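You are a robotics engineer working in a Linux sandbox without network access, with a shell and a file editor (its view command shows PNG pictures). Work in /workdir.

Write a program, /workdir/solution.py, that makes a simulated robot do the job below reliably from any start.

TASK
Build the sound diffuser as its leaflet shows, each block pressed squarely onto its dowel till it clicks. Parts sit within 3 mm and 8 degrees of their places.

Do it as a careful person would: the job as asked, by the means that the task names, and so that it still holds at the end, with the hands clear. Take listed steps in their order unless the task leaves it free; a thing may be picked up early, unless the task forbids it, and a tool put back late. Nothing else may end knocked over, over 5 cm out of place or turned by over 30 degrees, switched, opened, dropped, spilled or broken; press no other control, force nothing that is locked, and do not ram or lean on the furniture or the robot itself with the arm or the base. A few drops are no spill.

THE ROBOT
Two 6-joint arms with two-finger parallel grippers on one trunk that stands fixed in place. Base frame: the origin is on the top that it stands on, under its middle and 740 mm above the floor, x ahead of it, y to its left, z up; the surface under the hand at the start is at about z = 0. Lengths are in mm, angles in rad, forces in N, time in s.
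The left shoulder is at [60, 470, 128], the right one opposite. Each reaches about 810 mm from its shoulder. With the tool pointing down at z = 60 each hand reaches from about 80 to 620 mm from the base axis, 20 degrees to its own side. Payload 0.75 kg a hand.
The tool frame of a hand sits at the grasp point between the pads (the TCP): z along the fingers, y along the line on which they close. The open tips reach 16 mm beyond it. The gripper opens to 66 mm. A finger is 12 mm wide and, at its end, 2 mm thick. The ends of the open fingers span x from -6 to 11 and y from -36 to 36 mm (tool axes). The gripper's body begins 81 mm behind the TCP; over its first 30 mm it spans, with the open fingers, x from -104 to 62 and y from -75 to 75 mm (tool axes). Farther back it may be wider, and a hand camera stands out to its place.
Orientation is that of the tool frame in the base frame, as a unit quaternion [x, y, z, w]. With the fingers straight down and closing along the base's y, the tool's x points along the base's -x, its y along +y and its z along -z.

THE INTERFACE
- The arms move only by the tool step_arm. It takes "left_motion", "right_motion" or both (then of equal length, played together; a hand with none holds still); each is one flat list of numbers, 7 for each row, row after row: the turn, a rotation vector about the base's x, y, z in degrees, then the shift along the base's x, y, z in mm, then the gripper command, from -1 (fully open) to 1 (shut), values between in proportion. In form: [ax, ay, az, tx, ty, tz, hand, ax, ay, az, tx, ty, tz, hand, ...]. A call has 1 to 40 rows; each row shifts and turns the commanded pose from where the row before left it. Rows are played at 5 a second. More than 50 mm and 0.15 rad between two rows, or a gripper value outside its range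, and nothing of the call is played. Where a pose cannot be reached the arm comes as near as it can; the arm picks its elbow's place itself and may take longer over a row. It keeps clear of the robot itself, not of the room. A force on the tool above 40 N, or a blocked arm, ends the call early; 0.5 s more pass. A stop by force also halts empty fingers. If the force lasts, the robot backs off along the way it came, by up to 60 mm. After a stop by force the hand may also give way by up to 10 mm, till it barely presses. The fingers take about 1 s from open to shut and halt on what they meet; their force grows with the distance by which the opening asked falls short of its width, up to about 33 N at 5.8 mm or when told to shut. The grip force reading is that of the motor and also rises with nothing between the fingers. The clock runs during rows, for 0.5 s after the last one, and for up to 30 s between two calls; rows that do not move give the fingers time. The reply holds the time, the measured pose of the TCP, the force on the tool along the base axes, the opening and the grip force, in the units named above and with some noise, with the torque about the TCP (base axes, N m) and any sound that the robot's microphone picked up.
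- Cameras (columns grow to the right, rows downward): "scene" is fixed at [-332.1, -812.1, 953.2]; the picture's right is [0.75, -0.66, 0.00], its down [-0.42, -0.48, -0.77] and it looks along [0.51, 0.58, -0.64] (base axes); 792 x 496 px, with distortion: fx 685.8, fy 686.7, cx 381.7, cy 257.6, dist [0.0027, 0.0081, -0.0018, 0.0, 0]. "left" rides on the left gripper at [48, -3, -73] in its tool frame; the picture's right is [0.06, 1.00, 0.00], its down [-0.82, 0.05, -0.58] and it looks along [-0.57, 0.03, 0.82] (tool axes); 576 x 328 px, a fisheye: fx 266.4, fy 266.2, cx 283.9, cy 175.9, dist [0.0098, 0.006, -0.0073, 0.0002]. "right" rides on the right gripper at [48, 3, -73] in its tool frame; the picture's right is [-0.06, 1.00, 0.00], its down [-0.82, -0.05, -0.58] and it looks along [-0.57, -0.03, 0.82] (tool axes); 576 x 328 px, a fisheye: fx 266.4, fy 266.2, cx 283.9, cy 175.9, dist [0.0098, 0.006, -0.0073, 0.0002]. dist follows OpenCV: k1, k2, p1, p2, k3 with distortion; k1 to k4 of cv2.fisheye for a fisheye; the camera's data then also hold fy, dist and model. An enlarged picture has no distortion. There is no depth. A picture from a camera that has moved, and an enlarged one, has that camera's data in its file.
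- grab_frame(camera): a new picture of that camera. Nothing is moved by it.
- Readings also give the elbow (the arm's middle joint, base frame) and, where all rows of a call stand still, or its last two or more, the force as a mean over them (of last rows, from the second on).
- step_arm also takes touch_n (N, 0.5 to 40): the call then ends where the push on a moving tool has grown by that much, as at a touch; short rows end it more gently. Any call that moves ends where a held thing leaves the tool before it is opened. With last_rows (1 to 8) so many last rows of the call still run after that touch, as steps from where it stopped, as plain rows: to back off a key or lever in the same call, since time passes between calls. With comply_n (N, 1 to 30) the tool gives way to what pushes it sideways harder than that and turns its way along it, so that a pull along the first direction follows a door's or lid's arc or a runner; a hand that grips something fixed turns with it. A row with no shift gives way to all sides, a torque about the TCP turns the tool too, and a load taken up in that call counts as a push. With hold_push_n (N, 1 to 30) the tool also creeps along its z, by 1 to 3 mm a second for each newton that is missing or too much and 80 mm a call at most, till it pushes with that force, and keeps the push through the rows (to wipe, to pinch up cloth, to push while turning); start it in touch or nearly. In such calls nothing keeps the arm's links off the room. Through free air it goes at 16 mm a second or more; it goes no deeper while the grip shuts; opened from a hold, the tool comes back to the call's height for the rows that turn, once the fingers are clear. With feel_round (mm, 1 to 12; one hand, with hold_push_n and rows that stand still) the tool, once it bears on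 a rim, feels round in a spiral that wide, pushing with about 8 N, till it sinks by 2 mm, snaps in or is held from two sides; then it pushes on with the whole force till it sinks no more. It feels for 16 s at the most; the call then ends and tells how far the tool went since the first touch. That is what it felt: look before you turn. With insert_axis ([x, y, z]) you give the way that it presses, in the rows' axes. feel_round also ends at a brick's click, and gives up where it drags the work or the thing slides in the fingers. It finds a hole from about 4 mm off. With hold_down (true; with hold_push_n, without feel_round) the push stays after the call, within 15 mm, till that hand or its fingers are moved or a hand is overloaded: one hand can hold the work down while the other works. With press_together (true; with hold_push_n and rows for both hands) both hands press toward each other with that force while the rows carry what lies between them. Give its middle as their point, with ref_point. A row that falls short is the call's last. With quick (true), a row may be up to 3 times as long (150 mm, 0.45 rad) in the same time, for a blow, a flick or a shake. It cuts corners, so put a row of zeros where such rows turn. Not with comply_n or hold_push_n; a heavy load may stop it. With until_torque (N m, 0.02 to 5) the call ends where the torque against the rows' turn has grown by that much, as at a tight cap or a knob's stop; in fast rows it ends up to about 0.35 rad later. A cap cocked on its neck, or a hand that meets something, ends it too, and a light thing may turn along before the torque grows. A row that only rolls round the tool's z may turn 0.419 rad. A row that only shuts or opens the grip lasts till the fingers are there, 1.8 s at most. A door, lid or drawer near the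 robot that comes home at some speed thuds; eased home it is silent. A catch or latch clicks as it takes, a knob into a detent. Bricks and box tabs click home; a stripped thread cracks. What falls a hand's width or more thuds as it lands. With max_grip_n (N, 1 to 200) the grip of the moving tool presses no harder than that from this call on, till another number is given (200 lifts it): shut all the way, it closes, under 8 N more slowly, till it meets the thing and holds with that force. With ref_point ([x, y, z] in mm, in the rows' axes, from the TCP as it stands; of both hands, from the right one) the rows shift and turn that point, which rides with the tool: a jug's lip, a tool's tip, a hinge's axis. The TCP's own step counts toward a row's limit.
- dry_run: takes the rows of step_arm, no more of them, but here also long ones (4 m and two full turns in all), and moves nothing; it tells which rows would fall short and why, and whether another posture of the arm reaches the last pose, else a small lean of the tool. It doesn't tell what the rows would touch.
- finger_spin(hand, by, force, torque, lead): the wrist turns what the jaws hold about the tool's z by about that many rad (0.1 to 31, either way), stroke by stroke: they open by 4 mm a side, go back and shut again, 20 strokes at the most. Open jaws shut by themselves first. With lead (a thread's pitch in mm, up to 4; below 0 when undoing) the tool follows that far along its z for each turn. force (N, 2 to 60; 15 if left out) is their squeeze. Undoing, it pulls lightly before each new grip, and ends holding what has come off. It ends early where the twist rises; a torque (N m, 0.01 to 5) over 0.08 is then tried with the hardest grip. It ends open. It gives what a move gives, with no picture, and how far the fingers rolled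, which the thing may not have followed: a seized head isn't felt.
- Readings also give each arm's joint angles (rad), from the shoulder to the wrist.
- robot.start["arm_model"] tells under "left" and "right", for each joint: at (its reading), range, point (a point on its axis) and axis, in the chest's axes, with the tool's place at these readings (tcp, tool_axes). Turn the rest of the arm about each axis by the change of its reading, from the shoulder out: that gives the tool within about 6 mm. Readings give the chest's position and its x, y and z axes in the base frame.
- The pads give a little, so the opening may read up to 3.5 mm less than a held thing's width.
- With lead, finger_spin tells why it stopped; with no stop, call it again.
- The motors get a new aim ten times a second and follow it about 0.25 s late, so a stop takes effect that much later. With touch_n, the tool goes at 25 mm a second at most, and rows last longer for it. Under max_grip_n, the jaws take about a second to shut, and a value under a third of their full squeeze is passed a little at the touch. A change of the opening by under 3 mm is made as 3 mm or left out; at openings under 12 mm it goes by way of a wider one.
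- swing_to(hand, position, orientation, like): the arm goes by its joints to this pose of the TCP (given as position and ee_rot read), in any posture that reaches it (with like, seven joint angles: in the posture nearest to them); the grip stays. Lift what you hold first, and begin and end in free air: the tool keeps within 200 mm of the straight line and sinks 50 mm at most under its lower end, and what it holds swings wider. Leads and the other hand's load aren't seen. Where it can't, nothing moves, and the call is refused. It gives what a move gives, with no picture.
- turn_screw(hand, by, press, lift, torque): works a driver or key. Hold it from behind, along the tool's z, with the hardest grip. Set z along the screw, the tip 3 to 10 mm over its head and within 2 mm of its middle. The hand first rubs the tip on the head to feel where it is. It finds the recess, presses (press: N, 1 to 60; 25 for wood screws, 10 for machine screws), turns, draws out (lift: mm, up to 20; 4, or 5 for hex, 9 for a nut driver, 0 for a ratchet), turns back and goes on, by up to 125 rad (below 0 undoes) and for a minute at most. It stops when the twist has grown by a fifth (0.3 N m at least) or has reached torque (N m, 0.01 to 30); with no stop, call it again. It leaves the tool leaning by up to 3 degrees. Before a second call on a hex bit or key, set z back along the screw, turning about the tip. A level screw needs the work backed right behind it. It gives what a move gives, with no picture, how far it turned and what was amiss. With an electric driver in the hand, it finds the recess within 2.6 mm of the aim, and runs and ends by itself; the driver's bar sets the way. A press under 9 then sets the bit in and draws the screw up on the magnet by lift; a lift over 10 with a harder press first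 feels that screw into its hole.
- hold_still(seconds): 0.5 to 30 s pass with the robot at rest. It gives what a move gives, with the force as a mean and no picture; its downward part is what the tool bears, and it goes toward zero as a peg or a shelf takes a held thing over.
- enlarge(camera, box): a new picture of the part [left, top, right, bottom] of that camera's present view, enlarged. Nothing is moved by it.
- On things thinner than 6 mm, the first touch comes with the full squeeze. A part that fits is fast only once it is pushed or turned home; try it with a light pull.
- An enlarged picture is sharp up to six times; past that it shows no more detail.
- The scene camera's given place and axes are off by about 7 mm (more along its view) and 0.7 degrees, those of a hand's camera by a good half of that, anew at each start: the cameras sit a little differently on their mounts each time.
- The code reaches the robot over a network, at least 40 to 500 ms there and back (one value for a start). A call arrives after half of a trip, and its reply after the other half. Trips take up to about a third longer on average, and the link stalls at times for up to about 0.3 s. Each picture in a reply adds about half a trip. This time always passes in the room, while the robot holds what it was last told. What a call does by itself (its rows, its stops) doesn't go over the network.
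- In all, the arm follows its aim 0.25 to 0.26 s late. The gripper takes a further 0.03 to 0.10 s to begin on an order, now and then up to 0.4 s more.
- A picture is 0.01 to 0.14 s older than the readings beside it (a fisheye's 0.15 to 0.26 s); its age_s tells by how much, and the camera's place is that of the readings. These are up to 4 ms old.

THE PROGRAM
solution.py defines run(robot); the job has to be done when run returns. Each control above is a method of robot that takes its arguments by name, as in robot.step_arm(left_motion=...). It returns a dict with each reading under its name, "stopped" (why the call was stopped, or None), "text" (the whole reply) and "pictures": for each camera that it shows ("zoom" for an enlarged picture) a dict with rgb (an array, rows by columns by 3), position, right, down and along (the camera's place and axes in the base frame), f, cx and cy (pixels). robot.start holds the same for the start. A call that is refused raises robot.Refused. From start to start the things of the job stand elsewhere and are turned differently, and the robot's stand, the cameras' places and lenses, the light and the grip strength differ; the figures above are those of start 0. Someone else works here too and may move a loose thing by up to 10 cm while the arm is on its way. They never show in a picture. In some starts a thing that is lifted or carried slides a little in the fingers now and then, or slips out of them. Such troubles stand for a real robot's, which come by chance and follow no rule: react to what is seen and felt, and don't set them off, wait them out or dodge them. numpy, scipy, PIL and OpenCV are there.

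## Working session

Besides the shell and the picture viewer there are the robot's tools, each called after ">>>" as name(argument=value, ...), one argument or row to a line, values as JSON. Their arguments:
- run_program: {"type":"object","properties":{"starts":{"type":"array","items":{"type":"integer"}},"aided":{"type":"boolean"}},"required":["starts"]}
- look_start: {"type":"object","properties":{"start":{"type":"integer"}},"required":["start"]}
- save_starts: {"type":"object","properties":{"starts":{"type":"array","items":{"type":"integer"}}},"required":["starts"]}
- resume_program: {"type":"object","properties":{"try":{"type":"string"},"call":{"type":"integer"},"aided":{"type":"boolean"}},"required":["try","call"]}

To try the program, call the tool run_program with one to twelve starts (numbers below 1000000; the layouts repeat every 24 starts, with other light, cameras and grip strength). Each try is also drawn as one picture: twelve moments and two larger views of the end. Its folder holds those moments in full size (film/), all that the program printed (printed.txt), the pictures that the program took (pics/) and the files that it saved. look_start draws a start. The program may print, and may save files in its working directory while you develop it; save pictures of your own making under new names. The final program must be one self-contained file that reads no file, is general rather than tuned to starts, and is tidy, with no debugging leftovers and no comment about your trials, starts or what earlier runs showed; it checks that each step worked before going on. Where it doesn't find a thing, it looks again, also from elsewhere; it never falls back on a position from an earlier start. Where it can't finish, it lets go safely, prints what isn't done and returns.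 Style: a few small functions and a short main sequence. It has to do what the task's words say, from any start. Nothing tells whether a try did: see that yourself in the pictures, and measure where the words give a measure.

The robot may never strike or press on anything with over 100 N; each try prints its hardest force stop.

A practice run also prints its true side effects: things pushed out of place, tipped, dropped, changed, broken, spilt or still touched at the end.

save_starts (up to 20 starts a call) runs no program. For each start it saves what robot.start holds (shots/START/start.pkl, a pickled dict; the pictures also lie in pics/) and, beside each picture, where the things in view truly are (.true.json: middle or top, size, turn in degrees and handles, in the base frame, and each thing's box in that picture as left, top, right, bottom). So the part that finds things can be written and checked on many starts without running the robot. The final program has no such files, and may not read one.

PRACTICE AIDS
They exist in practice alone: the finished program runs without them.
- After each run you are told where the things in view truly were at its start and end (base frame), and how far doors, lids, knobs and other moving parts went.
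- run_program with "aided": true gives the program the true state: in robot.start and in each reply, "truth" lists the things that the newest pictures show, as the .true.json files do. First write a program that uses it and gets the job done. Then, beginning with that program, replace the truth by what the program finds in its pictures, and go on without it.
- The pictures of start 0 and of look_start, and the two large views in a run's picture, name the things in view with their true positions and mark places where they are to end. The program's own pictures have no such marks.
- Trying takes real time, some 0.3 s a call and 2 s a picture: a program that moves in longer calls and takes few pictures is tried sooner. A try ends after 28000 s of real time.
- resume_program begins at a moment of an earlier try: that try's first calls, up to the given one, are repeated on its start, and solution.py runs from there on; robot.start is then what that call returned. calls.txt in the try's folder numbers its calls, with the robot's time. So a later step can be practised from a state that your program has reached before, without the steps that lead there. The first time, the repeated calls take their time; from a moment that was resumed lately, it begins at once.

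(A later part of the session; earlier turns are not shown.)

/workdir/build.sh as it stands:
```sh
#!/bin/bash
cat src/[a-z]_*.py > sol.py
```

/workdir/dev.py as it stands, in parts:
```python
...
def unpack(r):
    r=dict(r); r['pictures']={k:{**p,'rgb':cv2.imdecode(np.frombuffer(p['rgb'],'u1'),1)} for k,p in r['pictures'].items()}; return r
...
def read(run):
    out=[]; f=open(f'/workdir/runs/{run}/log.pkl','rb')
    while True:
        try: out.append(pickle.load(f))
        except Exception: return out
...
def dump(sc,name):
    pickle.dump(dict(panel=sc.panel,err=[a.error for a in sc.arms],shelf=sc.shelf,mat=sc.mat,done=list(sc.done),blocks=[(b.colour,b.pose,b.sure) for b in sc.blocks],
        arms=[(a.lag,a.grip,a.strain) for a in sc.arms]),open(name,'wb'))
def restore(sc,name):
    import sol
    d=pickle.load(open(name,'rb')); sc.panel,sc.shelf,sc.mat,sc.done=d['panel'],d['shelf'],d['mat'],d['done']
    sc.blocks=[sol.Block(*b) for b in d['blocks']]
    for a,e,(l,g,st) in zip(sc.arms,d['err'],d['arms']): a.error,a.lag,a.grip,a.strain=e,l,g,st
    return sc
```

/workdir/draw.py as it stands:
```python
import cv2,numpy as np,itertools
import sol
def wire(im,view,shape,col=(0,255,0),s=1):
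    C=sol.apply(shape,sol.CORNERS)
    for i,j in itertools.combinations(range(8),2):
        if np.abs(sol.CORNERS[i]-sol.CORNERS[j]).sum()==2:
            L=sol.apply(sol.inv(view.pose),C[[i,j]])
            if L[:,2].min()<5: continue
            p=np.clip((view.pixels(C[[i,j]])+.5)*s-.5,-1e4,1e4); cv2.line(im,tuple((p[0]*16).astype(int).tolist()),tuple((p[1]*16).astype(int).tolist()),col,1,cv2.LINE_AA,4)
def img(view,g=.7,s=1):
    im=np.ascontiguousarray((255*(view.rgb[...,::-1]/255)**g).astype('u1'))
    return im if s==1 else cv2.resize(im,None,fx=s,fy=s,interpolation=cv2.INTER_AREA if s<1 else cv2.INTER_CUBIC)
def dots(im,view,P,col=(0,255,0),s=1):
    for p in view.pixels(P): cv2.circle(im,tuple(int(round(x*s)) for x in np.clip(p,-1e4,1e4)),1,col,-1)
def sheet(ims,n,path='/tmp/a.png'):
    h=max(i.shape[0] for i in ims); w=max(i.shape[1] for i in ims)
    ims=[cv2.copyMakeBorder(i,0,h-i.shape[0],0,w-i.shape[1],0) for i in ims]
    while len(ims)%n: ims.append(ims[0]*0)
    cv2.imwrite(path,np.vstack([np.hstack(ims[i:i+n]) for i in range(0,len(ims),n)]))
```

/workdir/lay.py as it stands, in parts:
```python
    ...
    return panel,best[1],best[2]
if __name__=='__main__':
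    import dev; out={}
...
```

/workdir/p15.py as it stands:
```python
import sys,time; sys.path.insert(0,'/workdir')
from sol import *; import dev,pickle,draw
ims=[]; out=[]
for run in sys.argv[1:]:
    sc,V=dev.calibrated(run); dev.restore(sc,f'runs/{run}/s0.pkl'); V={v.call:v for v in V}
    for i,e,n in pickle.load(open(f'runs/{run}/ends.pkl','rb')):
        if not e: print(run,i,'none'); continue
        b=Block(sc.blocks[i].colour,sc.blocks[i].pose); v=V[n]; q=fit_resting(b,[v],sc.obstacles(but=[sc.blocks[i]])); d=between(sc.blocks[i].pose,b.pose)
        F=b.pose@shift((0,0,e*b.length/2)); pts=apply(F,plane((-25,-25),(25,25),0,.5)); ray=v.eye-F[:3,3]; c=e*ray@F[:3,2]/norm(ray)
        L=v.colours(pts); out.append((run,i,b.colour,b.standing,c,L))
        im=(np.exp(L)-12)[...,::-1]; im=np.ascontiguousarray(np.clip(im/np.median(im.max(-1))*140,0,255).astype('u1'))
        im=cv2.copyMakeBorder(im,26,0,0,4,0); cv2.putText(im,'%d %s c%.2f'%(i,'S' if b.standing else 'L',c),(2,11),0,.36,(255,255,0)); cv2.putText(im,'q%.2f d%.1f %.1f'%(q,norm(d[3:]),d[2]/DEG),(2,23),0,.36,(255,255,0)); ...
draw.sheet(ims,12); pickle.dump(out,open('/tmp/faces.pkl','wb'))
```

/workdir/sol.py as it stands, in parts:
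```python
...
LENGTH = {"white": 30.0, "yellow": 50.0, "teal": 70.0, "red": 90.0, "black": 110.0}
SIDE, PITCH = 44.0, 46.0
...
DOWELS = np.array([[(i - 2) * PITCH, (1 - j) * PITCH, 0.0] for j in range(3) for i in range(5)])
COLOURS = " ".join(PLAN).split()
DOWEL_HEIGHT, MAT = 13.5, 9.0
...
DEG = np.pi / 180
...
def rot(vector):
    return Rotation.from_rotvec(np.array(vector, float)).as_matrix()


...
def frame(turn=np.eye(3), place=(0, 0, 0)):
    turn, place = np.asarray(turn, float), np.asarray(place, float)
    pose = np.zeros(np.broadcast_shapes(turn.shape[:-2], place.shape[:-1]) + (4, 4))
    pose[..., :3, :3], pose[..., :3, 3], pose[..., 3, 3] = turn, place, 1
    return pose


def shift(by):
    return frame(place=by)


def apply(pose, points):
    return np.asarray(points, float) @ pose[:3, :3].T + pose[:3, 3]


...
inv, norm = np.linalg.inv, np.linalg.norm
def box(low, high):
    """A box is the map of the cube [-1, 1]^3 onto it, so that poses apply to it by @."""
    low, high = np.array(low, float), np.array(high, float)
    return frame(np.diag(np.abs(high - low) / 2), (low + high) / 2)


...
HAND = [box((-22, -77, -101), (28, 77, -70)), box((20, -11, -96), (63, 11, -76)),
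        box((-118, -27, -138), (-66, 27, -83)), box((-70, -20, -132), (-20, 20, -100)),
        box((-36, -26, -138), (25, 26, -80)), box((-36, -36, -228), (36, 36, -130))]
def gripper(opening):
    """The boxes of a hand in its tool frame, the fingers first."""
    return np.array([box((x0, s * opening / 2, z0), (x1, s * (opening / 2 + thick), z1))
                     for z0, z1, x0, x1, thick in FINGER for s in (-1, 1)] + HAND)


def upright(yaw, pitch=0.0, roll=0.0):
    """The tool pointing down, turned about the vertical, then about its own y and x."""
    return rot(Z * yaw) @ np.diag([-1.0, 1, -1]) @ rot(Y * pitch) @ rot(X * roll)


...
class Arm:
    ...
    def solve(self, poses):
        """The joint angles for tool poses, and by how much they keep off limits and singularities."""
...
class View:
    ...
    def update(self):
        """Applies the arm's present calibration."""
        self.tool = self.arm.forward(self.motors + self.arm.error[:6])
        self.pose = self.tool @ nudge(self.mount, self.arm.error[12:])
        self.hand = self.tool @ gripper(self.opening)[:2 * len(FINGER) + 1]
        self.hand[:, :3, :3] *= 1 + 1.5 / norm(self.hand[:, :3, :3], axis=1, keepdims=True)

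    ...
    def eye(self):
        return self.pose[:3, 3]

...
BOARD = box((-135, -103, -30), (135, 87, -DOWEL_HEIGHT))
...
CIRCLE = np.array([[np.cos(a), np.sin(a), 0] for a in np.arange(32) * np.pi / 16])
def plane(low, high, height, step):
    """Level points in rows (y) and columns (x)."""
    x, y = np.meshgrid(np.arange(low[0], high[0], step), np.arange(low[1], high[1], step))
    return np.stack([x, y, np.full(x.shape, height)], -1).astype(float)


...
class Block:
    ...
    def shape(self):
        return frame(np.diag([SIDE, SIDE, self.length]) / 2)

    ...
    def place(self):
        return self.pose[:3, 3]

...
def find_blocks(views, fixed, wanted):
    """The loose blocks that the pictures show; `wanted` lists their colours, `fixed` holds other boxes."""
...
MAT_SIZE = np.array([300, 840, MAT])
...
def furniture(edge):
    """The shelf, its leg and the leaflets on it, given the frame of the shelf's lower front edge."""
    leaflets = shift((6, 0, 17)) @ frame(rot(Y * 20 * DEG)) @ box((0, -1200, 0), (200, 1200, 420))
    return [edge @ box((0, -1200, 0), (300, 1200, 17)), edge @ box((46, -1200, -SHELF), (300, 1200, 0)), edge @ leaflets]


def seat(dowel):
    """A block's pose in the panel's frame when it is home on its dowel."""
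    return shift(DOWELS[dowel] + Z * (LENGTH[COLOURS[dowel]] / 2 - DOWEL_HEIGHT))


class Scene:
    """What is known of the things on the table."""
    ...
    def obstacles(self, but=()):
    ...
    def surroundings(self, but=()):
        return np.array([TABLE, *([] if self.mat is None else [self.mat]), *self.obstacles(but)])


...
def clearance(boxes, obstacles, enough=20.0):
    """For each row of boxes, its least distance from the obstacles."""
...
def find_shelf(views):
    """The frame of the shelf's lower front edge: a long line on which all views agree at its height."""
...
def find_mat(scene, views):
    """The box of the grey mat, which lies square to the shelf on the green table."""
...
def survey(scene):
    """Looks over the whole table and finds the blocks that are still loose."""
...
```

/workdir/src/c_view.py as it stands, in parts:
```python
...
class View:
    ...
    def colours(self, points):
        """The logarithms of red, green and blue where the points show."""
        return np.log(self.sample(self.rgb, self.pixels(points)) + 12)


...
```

View /tmp/a.png

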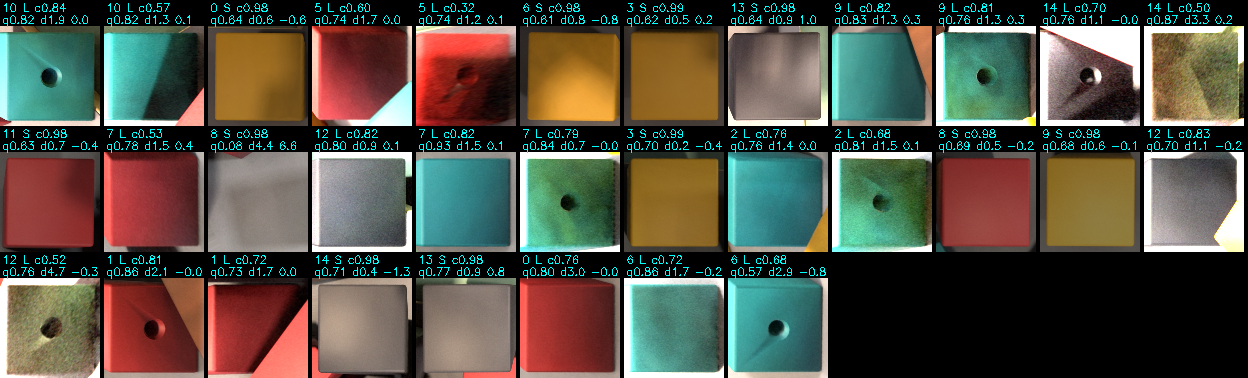

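```bash
cd /workdir; cat >> src/e_blocks.py <<'E'


def hole_score(view, face):
    """How much more a hole's disc stands out in the middle of the face than the face's own shading."""
    near = plane((-2, -2), (2.1, 2.1), 0.0, 0.5).reshape(-1, 1, 3)
    inner, middle, outer = (gaussian_filter1d(
        np.mean([view.colours(apply(face, near + CIRCLE * r)).mean(-1) for r in (radius - 0.7, radius, radius + 0.7)], 0),
        1.0, mode="wrap") for radius in (3.0, 6.6, 10.2))
    return (np.abs(inner - middle) - np.abs(middle - outer)).mean(1).max()
E
./build.sh; sed -i 's/L=v.colours(pts); out.append/L=v.colours(pts); print(i,b.colour[0],"%.3f"%hole_score(v,F),end=" | "); out.append/' p15.py; python3 p15.py 014_start14 014_start16
```

```text
10 t 0.851 | 10 t 0.079 | 0 y 0.009 | 5 r 0.032 | 5 r 0.144 | 6 y 0.006 | 3 y 0.002 | 13 b 0.028 | 9 t 0.026 | 9 t 0.478 | 14 b 0.396 | 14 b 0.033 | 11 r 0.002 | 7 r 0.003 | 014_start14 7 none
8 t 0.000 | 12 b 0.027 | 014_start14 12 none
7 t 0.007 | 7 t 0.653 | 3 y 0.010 | 2 t 0.016 | 2 t 0.419 | 8 r 0.009 | 9 y 0.003 | 12 b 0.016 | 12 b 0.496 | 1 r 0.834 | 1 r 0.006 | 14 b 0.016 | 13 b 0.013 | 0 r 0.006 | 014_start16 0 none
6 t -0.000 | 6 t 0.875 | 
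```

```bash
cd /workdir
cat > src/h_plan.py <<'E'

# ---------------------------------------------------------------- planning

QUARTERS = frame(rot(Z * np.arange(4)[:, None] * np.pi / 2))
OPENING = 56.0


def holds(block):
    """Tool poses in the block's frame in which the fingers can hold it, and a cost for each."""
    half, poses, costs = block.length / 2, [], []
    for pitch in range(-165, 181, 15):
        depths = {16: 0.0, 36: 0.1, 2 * half - 16: 0.1} if half > 15 else {15: 0.0}
        if abs(pitch) <= 45:
            depths.update({10: 0.05, 5: 0.3})
        for depth, cost in depths.items():
            poses.append(frame(upright(0, pitch * DEG), Z * (half - depth)) @ shift(-5 * Z))
            costs.append(cost)
    poses = np.array(poses)
    fits = clearance(poses[:, None] @ np.array(HAND), [block.shape]) > 12
    return poses[fits], np.array(costs)[fits]


def rate(arms, tools, obstacles, lift=45.0):
    """For each arm, the cost of having its open hand at each of the poses, and of lifting it from there."""
    cost = np.full((len(arms), *tools.shape[:-2]), np.inf)
    down = tools[..., 2, 2] < -0.2
    tools = tools[down]
    spare = np.array([np.minimum(arm.solve(tools)[1], arm.solve(shift(lift * Z) @ tools)[1]) for arm in arms])
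    room = np.zeros(len(tools))
    for part in np.array_split(np.flatnonzero(spare.max(0) > 0), len(tools) // 2000 + 1):
        room[part] = clearance(tools[part, None] @ gripper(OPENING), obstacles, 10) if len(part) else 0
    value = 0.4 * np.arccos(-np.maximum(tools[:, 2, 2], -1)) ** 2 + ((10 - room) / 8) ** 2 + np.maximum(0.6 - 4 * spare, 0) ** 2
    cost[:, down] = np.where((spare > 0) & (room > 1), value, np.inf)
    return cost


def headroom(scene, dowel):
    """How far above its seat a block is clear of the dowels and of the blocks around it."""
    near = [LENGTH[COLOURS[other]] for other in scene.done if norm(DOWELS[other] - DOWELS[dowel]) < 1.5 * PITCH]
    return max([DOWEL_HEIGHT, *near]) + 12


def rate_seat(scene, arms, tools, dowel, obstacles):
    """As rate; the camera has to see the block's side, and an upright hand presses best."""
    tilt = np.arcsin(tools[..., 2, 0]) / DEG
    return rate(arms, tools, obstacles, headroom(scene, dowel)) + np.where((tilt < 12) & (tilt > -52), (tilt / 32) ** 2, np.inf)


def stopovers(scene, block):
    """Poses in which the block could be set down, standing or lying, at the roomiest level places."""
    mat = frame(scene.shelf[:3, :3], scene.mat[:3, 3] * (1, 1, 0))
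    grid = plane((-330, -385), (130, 390), 0.0, 22.0).reshape(-1, 3)
    inside = (MAT_SIZE / 2 - np.abs(grid))[:, :2].min(1)
    spots = apply(mat, grid + MAT * Z * (inside > 0)[:, None])
    room = clearance(shift(spots)[:, None] @ box((-1, -1, 5), (1, 1, 110)), scene.obstacles(but=[block]), 130)
    worth = np.where((spots[:, 0] > 130) & (np.abs(inside) > 40) & (room > 50), room + np.minimum(np.abs(inside), 70), 0)
    poses = []
    for _ in range(24):
        best = worth.argmax()
        if worth[best] > 0:
            standing = shift(spots[best] + Z * block.length / 2)
            poses += [standing @ frame(rot(Z * yaw * DEG)) for yaw in (0, 30, 60)]
            if min(abs(inside[best]), room[best] - 5) > block.length / 2 + 10:
                poses += [frame(rot(Z * yaw * DEG) @ rot(Y * np.pi / 2), spots[best] + Z * SIDE / 2) for yaw in range(0, 360, 30)]
        worth[norm(spots - spots[best], axis=1) < (40 if abs(spots[best, 1]) < 100 else 120)] = 0
    return np.reshape(poses, (-1, 4, 4))


class Plan:
    """What it costs to get a block to its dowel, from each hold and from each stopover."""

    def __init__(self, scene, block, dowel):
        self.scene, self.block, self.dowel = scene, block, dowel
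        self.obstacles = scene.surroundings(but=[block])
        self.holds, self.extra = holds(block)
        self.places = stopovers(scene, block)
        turned = QUARTERS[:, None] @ self.holds
        direct = rate_seat(scene, scene.arms, scene.panel @ seat(dowel) @ turned, dowel, self.obstacles).min(1)
        stops = rate(scene.arms, self.places[:, None, None] @ turned, self.obstacles).min(2)
        self.holding = direct
        for _ in range(4):
            self.resting = 1 + (stops + (self.holding + self.extra)[:, None]).min((0, 2))
            self.holding = np.minimum(direct, (stops + self.resting[:, None]).min(1, initial=np.inf))

    def picks(self):
        """The ways to take the block, best first: cost, arm, hold in the block's frame, lean of the hand."""
        leans = np.array([0, -12, 12, -24, 24])
        turned = QUARTERS[:, None] @ self.holds
        tools = self.block.pose @ turned @ frame(rot(X * leans[:, None] * DEG))[:, None, None]
        cost = rate(self.scene.arms, tools, self.obstacles) + (np.abs(leans) / 15)[:, None, None]
        cost += (self.holding + self.extra)[:, None, None]
        for a, i, k, g in ranked(cost):
            yield cost[a, i, k, g], self.scene.arms[a], turned[k, g], leans[i] * DEG

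    def puts(self, arm):
        """The places for the held block, best first: cost, pose, and whether that is its seat."""
        places = np.r_[[self.scene.panel @ seat(self.dowel)], self.places][:, None] @ QUARTERS
        tools = places @ inv(arm.grasp)
        cost = np.r_[rate_seat(self.scene, [arm], tools[:1], self.dowel, self.obstacles)[0],
                     rate([arm], tools[1:], self.obstacles)[0] + np.minimum(self.resting, 50)[:, None]]
        for i, k in ranked(cost):
            yield cost[i, k], places[i, k], i == 0


def ranked(cost, most=60):
    order = np.argsort(cost, axis=None)[:most]
    return zip(*np.unravel_index(order[np.isfinite(cost.ravel()[order])], cost.shape))


def way_out(arm, tool, solid, obstacles, opening=OPENING):
    """A shift by which the open hand, and with it the block, can leave a pose; it slides along the pads."""
    for way in (Z, Z - 0.5 * X, -tool[:3, 2], Z - 1.2 * X):
        way = way - tool[:3, 1] * (way @ tool[:3, 1])
        for length in (55, 42):
            steps = shift(np.linspace(0, length, 7)[:, None] * way / norm(way))
            hand = clearance((steps @ tool)[:, None] @ gripper(opening), obstacles)
            load = clearance((steps @ solid)[:, None], obstacles)
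            if (hand.min() > min(hand[0] - 1.5, 4) and hand.min() > 0 and load.min() > min(load[0], 0) - 1
                    and min(hand[-1], load[-1]) > 0 and arm.solve(steps @ tool)[1].min() > 0):
                return steps[-1]
    return None
E
./build.sh; cat > p16.py <<'E'
import sys,time,os; sys.path.insert(0,'/workdir')
from sol import *; import dev,pickle,sol
np.set_printoptions(suppress=True,linewidth=250,precision=1)
def load(run):
    if not os.path.exists(f'runs/{run}/s0.pkl'):
        sc,O,V=dev.survey(run); W=O[0]+O[1]; sc.shelf=find_shelf(W); sc.blocks=[]; sc.blocks=find_blocks(W,[sc.panel@BOARD,*furniture(sc.shelf)],COLOURS); sc.mat=find_mat(sc,W); dev.dump(sc,f'runs/{run}/s0.pkl')
    f=open(f'runs/{run}/log.pkl','rb'); R=type('R',(),{})(); R.start=dev.unpack(pickle.load(f)[2])
    return dev.restore(Scene(R),f'runs/{run}/s0.pkl')
def tilt(T): return int(round(np.arcsin(T[2,0])/DEG))
if __name__=='__main__':
  for run in sys.argv[1:]:
    sc=load(run); rng=np.random.default_rng(1); t0=time.time(); out=[]
    for b in sc.blocks:
        if (b.pose[2,2]<0 if b.standing else rng.random()<.5): b.pose=b.pose@frame(rot(X*np.pi))
    for colour in LENGTH:
        D=sorted([d for d in range(15) if COLOURS[d]==colour],key=lambda d:-min(norm(apply(sc.panel,DOWELS[d])-a.point[0]) for a in sc.arms))
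        for d in D:
            cand=[b for b in sc.blocks if b.colour==colour]; s='%s%d:'%(colour[0],d)
            for it in range(5):
                opts=[]
                for b in cand:
                    P=Plan(sc,b,d)
                    for c,arm,hold,lean in P.picks():
                        if way_out(arm,b.pose@hold@frame(rot(X*lean)),b.solid,P.obstacles,OPENING+abs(lean)*24) is not None: opts.append((c,P,arm,hold,lean)); break
                if not opts: s+='NONE(%d cand, direct %s)'%(len(cand),P.holding.min() if cand else ''); break
                c,P,arm,hold,lean=min(opts,key=lambda o:o[0]); b=P.block; cand=[b]; arm.grasp=inv(hold)
                if not it: s+='%.1f'%c
                s+=' %s%s%d%s'%(arm.side[0].upper(),'s' if b.standing else 'l',tilt(b.pose@hold),'~%d'%round(lean/DEG) if lean else '')
                for c,pose,home in P.puts(arm):
                    if home or way_out(arm,pose@hold,pose@b.shape,P.obstacles) is not None: break
                b.pose=pose; s+='>%d'%tilt(pose@hold)
                if home: sc.blocks.remove(b); break
            sc.done.append(d); out.append(s)
    print(run,len(sc.blocks),'%.0fs'%(time.time()-t0),' | '.join(out),flush=True)
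E
export OMP_NUM_THREADS=1; (python3 p16.py 013_start3 013_start4 013_start10 > /tmp/o1 2>&1 &  python3 p16.py 014_start14 014_start16 013_start21 >/tmp/o2 2>&1; wait); cat /tmp/o1 /tmp/o2
```

```text
013_start3 1 26s w5:0.3 Ls0>0 | w11:0.7 Ls-13>-15 | w3:NONE(0 cand, direct ) | y1:0.0 Rs0>0 | y12:0.0 Rs0>0 | y9:2.6 Rs-45>-45 Rs0>0 | t10:1.5 Rl45>-45 Rs0>0 | t7:1.6 Ll30>-60 Rs0>0 | t4:2.5 Rl0>0 Rl45>-45 Rs0>0 | r0:1.1 Rs-30>-30 | r8:2.6 Ll0>0 Ll45>-45 Rs0>0 | r14:NONE(1 cand, direct 0.14063392608165823) | b6:1.1 Ls-30>-30 | b2:1.8 Ll30>-60 Rs-15>-15 | b13:3.4 Rl-15>75 Rs0>0
013_start4 1 18s w5:0.6 Ls-15>-14 | w11:2.5 Ls-30>-29 | w3:NONE(0 cand, direct ) | y12:NONE(3 cand, direct inf) | y1:0.3 Rs-15>-14 | y9:1.0 Rs0>0 Ls0>0 | t10:1.1 Rs-31>-29 | t7:1.6 Rl30>-60 Ls0>-1 | t4:4.1 Ll15~12>15 Ll45>-45 Ls0>1 | r0:0.3 Ls-15>-14 | r14:1.2 Rs1>0 Ls0>-1 | r8:2.9 Ll-15>-15 Ll45>-45 Ls0>0 | b6:2.1 Rl-60>30 Ls-15>-15 | b13:4.0 Ll-15>-15 Ll45>-45 Ls0>-1 | b2:3.1 Ll15~12>-75 Ls0>0
013_start10 1 10s w11:0.3 Ls0>0 | w3:0.3 Ls0>0 | w5:1.5 Ls-30>-30 | y9:1.4 Ls-30>-30 | y12:0.3 Rs-15>-15 | y1:1.3 Rs-30>-30 | t10:2.6 Ll0>0 Ll45>-45 Ls0>0 | t4:3.6 Rl0>0 Ll30>-60 Ls0>0 | t7:1.8 Rl15>-75 Ls0>0 | r14:2.7 Ll30>-60 Ls-30>-30 | r8:3.8 Rl-45>-45 Ll-30>60 Ls0>0 | r0:NONE(1 cand, direct 1.2551761184626249e-06) | b13:1.8 Ls-15>-15 | b6:1.1 Rs-30>-30 | b2:1.6 Ll-45>45 Ls0>0
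014_start14 0 26s w3:0.6 Ls-15>-15 | w11:0.3 Ls0>0 | w5:0.3 Ls0>0 | y1:1.0 Rs0>0 Ls0>0 | y12:0.2 Rs0>0 | y9:0.0 Rs0>0 | t4:1.0 Ls0>0 Rs0>0 | t7:2.6 Rl15>15 Rl45>-45 Ls0>0 | t10:2.8 Rl0>0 Rl45>-45 Ls0>0 | r8:0.6 Ls-15>-15 | r0:1.9 Ll30>-60 Ls0>0 | r14:2.8 Rl0>0 Rl45>-45 Rs0>0 | b2:2.1 Rs0>0 Ls-30>-30 | b13:4.4 Ll0>0 Ll45>-45 Rs-15>-15 | b6:3.0 Ll15>15 Ll45>-45 Ls-15>-15
014_start16 0 24s w11:0.7 Ls-15>-15 | w5:1.4 Ls0>0 Rs0>0 | w3:0.4 Ls0>0 | y12:0.3 Rs-14>-15 | y1:0.0 Rs0>0 | y9:1.8 Rs0~12>0 Ls0>0 | t7:1.6 Rl45>-45 Ls0>0 | t10:2.5 Ll0>0 Ll45>-45 Rs0>0 | t4:2.6 Rl0>0 Rl45>-45 Ls0>0 | r8:1.0 Rs0>0 Ls0>0 | r14:4.4 Ll15~-12>15 Ll45>-45 Ls0>0 | r0:4.5 Ll0~-12>0 Ll45>-45 Rs0>0 | b13:1.8 Ls-15>-15 | b6:1.1 Ls-30>-30 | b2:2.0 Rl30>-60 Ls-15>-15
013_start21 2 24s w3:0.6 Ls-15>-15 | w11:NONE(2 cand, direct 0.06250337411420505) | w5:NONE(2 cand, direct 0.14062837411420692) | y1:1.1 Ls15>15 Ls0>0 | y12:0.0 Rs0>0 | y9:1.5 Rs-30>-30 | t7:1.7 Rl-45>45 Ls0>0 | t4:1.6 Rl30>-60 Rs0>0 | t10:2.5 Ll0>0 Ll45>-45 Ls0>0 | r8:2.8 Ll0>0 Ll45>-45 Rs0>0 | r0:3.0 Rl30~12>-60 Ls0>0 | r14:3.3 Ll0>0 Ll45>-45 Rs0>0 | b2:2.9 Ll-15>75 Ls-30>-30 | b13:4.3 Rl0>0 Rl45>-45 Rs-15>-15 | b6:3.0 Ll15>15 Ll30>-60 Ls0>0
```

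```bash
cd /workdir; cat >> draw.py <<'E'
def plan(sc,extra=(),s=.75):
    im=np.full((int(520*s),int(1200*s),3),235,'u1'); px=lambda P:np.int32(np.c_[(600-P[:,1])*s,(620-P[:,0])*s]*16)
    COL=dict(white=(255,255,255),yellow=(0,200,240),teal=(150,150,0),red=(40,40,220),black=(40,40,40))
    def poly(shape,c,fill=True):
        h=cv2.convexHull(px(sol.apply(shape,sol.CORNERS)))
        if fill: cv2.fillConvexPoly(im,h,c,cv2.LINE_AA,4)
        cv2.polylines(im,[h],True,(0,0,0) if fill else c,1,cv2.LINE_AA,4)
    poly(sc.mat,(190,190,190)); poly(sc.panel@sol.BOARD,(80,110,160))
    for d in range(15): poly(sc.panel@sol.Block(sol.COLOURS[d],sol.seat(d)).solid,COL[sol.COLOURS[d]],d in sc.done)
    for b in sc.blocks:
        poly(b.solid,COL[b.colour]); p=px(sol.apply(b.pose,[[0,0,-b.length/2]]))[0]//16; cv2.circle(im,tuple(p.tolist()),2,(255,0,255),-1)
    poly(sol.furniture(sc.shelf)[0],(255,0,0),False)
    for e in extra: poly(e,(0,160,0),False)
    return im
E
cat > p17.py <<'E'
from p16 import *; import draw
ims=[]
for run in ('013_start3','013_start4','013_start10','013_start21'):
    sc=load(run); b=Block('black',np.eye(4)); ims.append(draw.plan(sc,[p@box((-2,-2,-2),(2,2,2)) for p in stopovers(sc,b)],.55))
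    print(run,sc.shelf[0,3],apply(sc.panel,DOWELS)[:,0].max(),[(b.colour,b.place.round().tolist()) for b in sc.blocks if b.colour=='white'])
draw.sheet(ims,2)
E
python3 p17.py
```

```text
013_start3 541.9174507747641 430.31767748924057 [('white', [467.0, 353.0, 21.0]), ('white', [236.0, 232.0, 24.0])]
013_start4 482.0 455.1148375631791 [('white', [272.0, 276.0, 24.0]), ('white', [240.0, 464.0, 24.0])]
013_start10 486.0 455.84709848013466 [('white', [226.0, 310.0, 24.0]), ('white', [335.0, 490.0, 23.0]), ('white', [197.0, 393.0, 24.0])]
013_start21 537.9795146085241 420.41263520001814 [('white', [294.0, 325.0, 23.0]), ('white', [378.0, 390.0, 22.0]), ('white', [286.0, 228.0, 23.0])]
```

View /tmp/a.png

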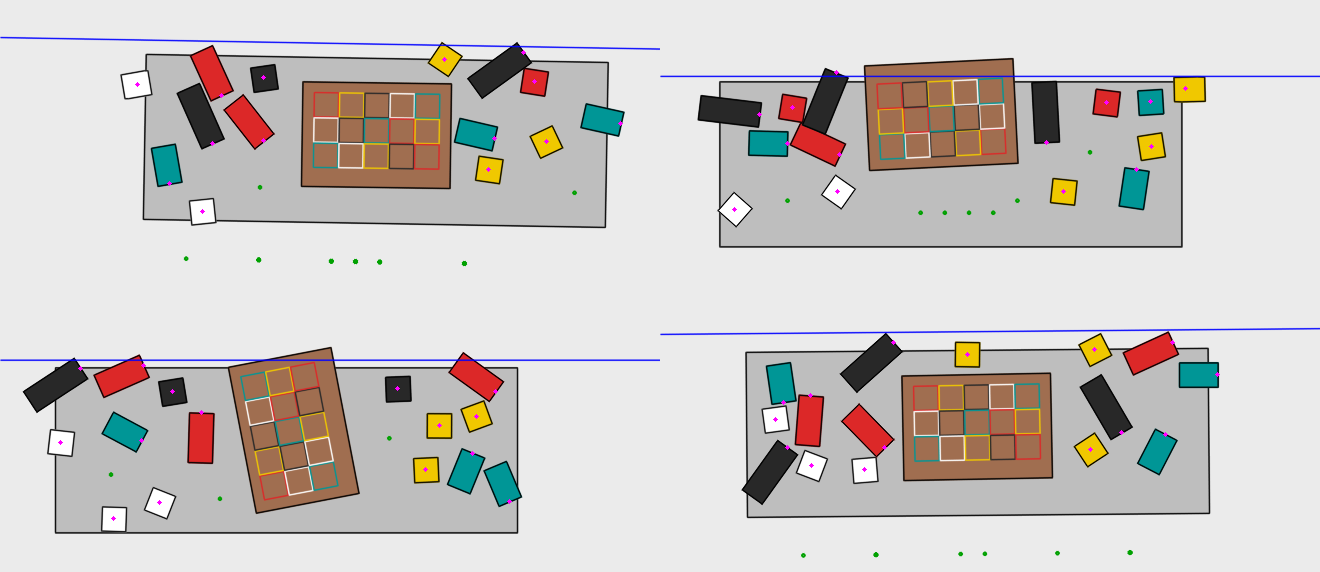

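```bash
cd /workdir; python3 - <<'E'
import dev
L=dev.read('012_start12')
for n,k,r in L:
    if 'heard' in r.get('text',''): print({k:v for k,v in r.items() if k not in('pictures','text') and 'left' not in k and 'right' not in k}); print(r['text'][:200],'...',r['text'][-200:]); break
print(set(r.get('stopped') for n,k,r in L+dev.read('011_start7')))
E
cat > ed.py <<'E'
def sub(path,*pairs):
    s=open('/workdir/src/'+path).read()
    for a,b in pairs:
        assert s.count(a)==1,(path,s.count(a),a)
        s=s.replace(a,b)
    open('/workdir/src/'+path,'w').write(s)
def cut(path,start,end,new):
    s=open('/workdir/src/'+path).read(); a=s.index(start); b=s.index(end,a+1) if end else len(s)
    open('/workdir/src/'+path,'w').write(s[:a]+new+s[b:])
E
```

```text
{'stopped': None, 'time': 92.1, 'chest position': [0.1, -0.0, 128.1], 'chest axes': [[1.0, 0.0, 0.0003], [0.0, 1.0, 0.0001], [-0.0003, -0.0001, 1.0]], 'heard': 'snap', 'truth': [{'name': 'diffuser panel', 'centre': [375.0, 20.0, 25.0], 'size': [270.0, 190.0, 31.0], 'yaw': -90.0, 'tilt': 0, 'foot_top_z': [9.0, 40.0]}, {'name': 'red diffuser block', 'centre': [512.0, 376.0, 31.0], 'size': [44.0, 44.0, 90.0], 'yaw': -6.0, 'tilt': 90, 'foot_top_z': [9.0, 53.0]}, {'name': 'yellow diffuser block', 'centre': [315.0, -311.0, 34.0], 'size': [44.0, 44.0, 50.0], 'yaw': 107.0, 'tilt': 0, 'foot_top_z': [9.0, 59.0]}, {'name': 'black diffuser block', 'centre': [367.0, 239.0, 31.0], 'size': [44.0, 44.0, 110.0], 'yaw': 78.0, 'tilt': 90, 'foot_top_z': [9.0, 53.0]}, {'name': 'white diffuser block', 'centre': [383.0, 112.0, 42.0], 'size': [44.0, 44.0, 30.0], 'yaw': 0.0, 'tilt': 0, 'foot_top_z': [27.0, 57.0]}, {'name': 'teal diffuser block', 'centre': [434.0, -163.0, 31.0], 'size': [44.0, 44.0, 70.0], 'yaw': -14.0, 'tilt': 90, 'foot_top_z':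 [9.0, 53.0]}, {'name': 'white diffuser block', 'centre': [279.0, 383.0, 24.0], 'size': [44.0, 44.0, 30.0], 'yaw': 122.0, 'tilt': 0, 'foot_top_z': [9.0, 39.0]}, {'name': 'black diffuser block', 'centre': [508.0, -185.0, 31.0], 'size': [44.0, 44.0, 110.0], 'yaw': 16.0, 'tilt': 90, 'foot_top_z': [9.0, 53.0]}, {'name': 'teal diffuser block', 'centre': [433.0, 203.0, 31.0], 'size': [44.0, 44.0, 70.0], 'yaw': 156.0, 'tilt': 90, 'foot_top_z': [9.0, 53.0]}, {'name': 'red diffuser block', 'centre': [475.0, -350.0, 31.0], 'size': [44.0, 44.0, 90.0], 'yaw': -77.0, 'tilt': 90, 'foot_top_z': [9.0, 53.0]}, {'name': 'yellow diffuser block', 'centre': [442.0, -238.0, 34.0], 'size': [44.0, 44.0, 50.0], 'yaw': 91.0, 'tilt': 0, 'foot_top_z': [9.0, 59.0]}, {'name': 'teal diffuser block', 'centre': [313.0, -388.0, 31.0], 'size': [44.0, 44.0, 70.0], 'yaw': -106.0, 'tilt': 90, 'foot_top_z': [9.0, 53.0]}, {'name': 'white diffuser block', 'centre': [246.0, 263.0, 24.0], 'size': [44.0, 44.0, 30.0], 'yaw': 4.0, 'tilt': 0, 'foot_top_z': [9.0, 39.0]}, {'name': 'yellow diffuser block', 'centre': [335.0, -191.0, 34.0], 'size': [44.0, 44.0, 50.0], 'yaw': 22.0, 'tilt': 0, 'foot_top_z': [9.0, 59.0]}, {'name': 'black diffuser block', 'centre': [499.0, 197.0, 31.0], 'size': [44.0, 44.0, 110.0], 'yaw': 55.0, 'tilt': 90, 'foot_top_z': [9.0, 53.0]}, {'name': 'red diffuser block', 'centre': [390.0, 389.0, 31.0], 'size': [44.0, 44.0, 90.0], 'yaw': 147.0, 'tilt': 90, 'foot_top_z': [9.0, 53.0]}]}
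time: 92.1
left_position: [382.5, 105.3, 53.9]
left_ee_rot: [0.013, 0.999, 0.007, 0.029]
left_ft_force: [3.2, -2.2, 19.6]
left_mean force: [2.49, -2.2, 19.4]
left_ft_torque: [0.1, 0.18, 0.13]
left_fin ... 81.9, 423.0]
left joints allow a turn about the tool's z of: [3.84, -2.094]
chest position: [0.1, -0.0, 128.1]
chest axes: [[1.0, 0.0, 0.0003], [0.0, 1.0, 0.0001], [-0.0003, -0.0001, 1.0]]
heard: snap
{None, 'stopped in row 5 (left hand): the force on the tool passed its limit at 41 N (the readings are from after the stop); the commanded pose is now the measured one', 'stopped in row 2 (left hand): the force on the tool passed its limit at 62 N (the readings are from after the stop); the commanded pose is now the measured one', 'stopped in row 3 (left hand): it sank and bears again, or is held from two sides; the commanded pose is now the measured one', 'stopped in row 3 (left hand): the force on the tool passed its limit at 59 N (the readings are from after the stop); the commanded pose is now the measured one', 'stopped in row 4 (left hand): the force on the tool passed its limit at 40 N (the readings are from after the stop); the commanded pose is now the measured one', 'stopped in row 3 (left hand): the force on the tool passed its limit at 47 N (the readings are from after the stop); the commanded pose is now the measured one', 'stopped in row 2 (left hand): the force on the tool passed its limit at 47 N (the readings are from after the stop); the commanded pose is now the measured one', 'stopped in row 5 (left hand): the force on the tool passed its limit at 40 N (the readings are from after the stop); the commanded pose is now the measured one', 'stopped in row 2 (left hand): the force on the tool passed its limit at 53 N (the readings are from after the stop); the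 commanded pose is now the measured one', 'stopped in row 3 (left hand): the force on the tool passed its limit at 60 N (the readings are from after the stop); the commanded pose is now the measured one', 'stopped in row 17 (left hand): the force on the tool passed its limit at 40 N (the readings are from after the stop); the commanded pose is now the measured one', 'stopped in row 3 (left hand): the force on the tool passed its limit at 50 N (the readings are from after the stop); the commanded pose is now the measured one', 'stopped in row 2 (left hand): the force on the tool passed its limit at 40 N (the readings are from after the stop); the commanded pose is now the measured one'}
```

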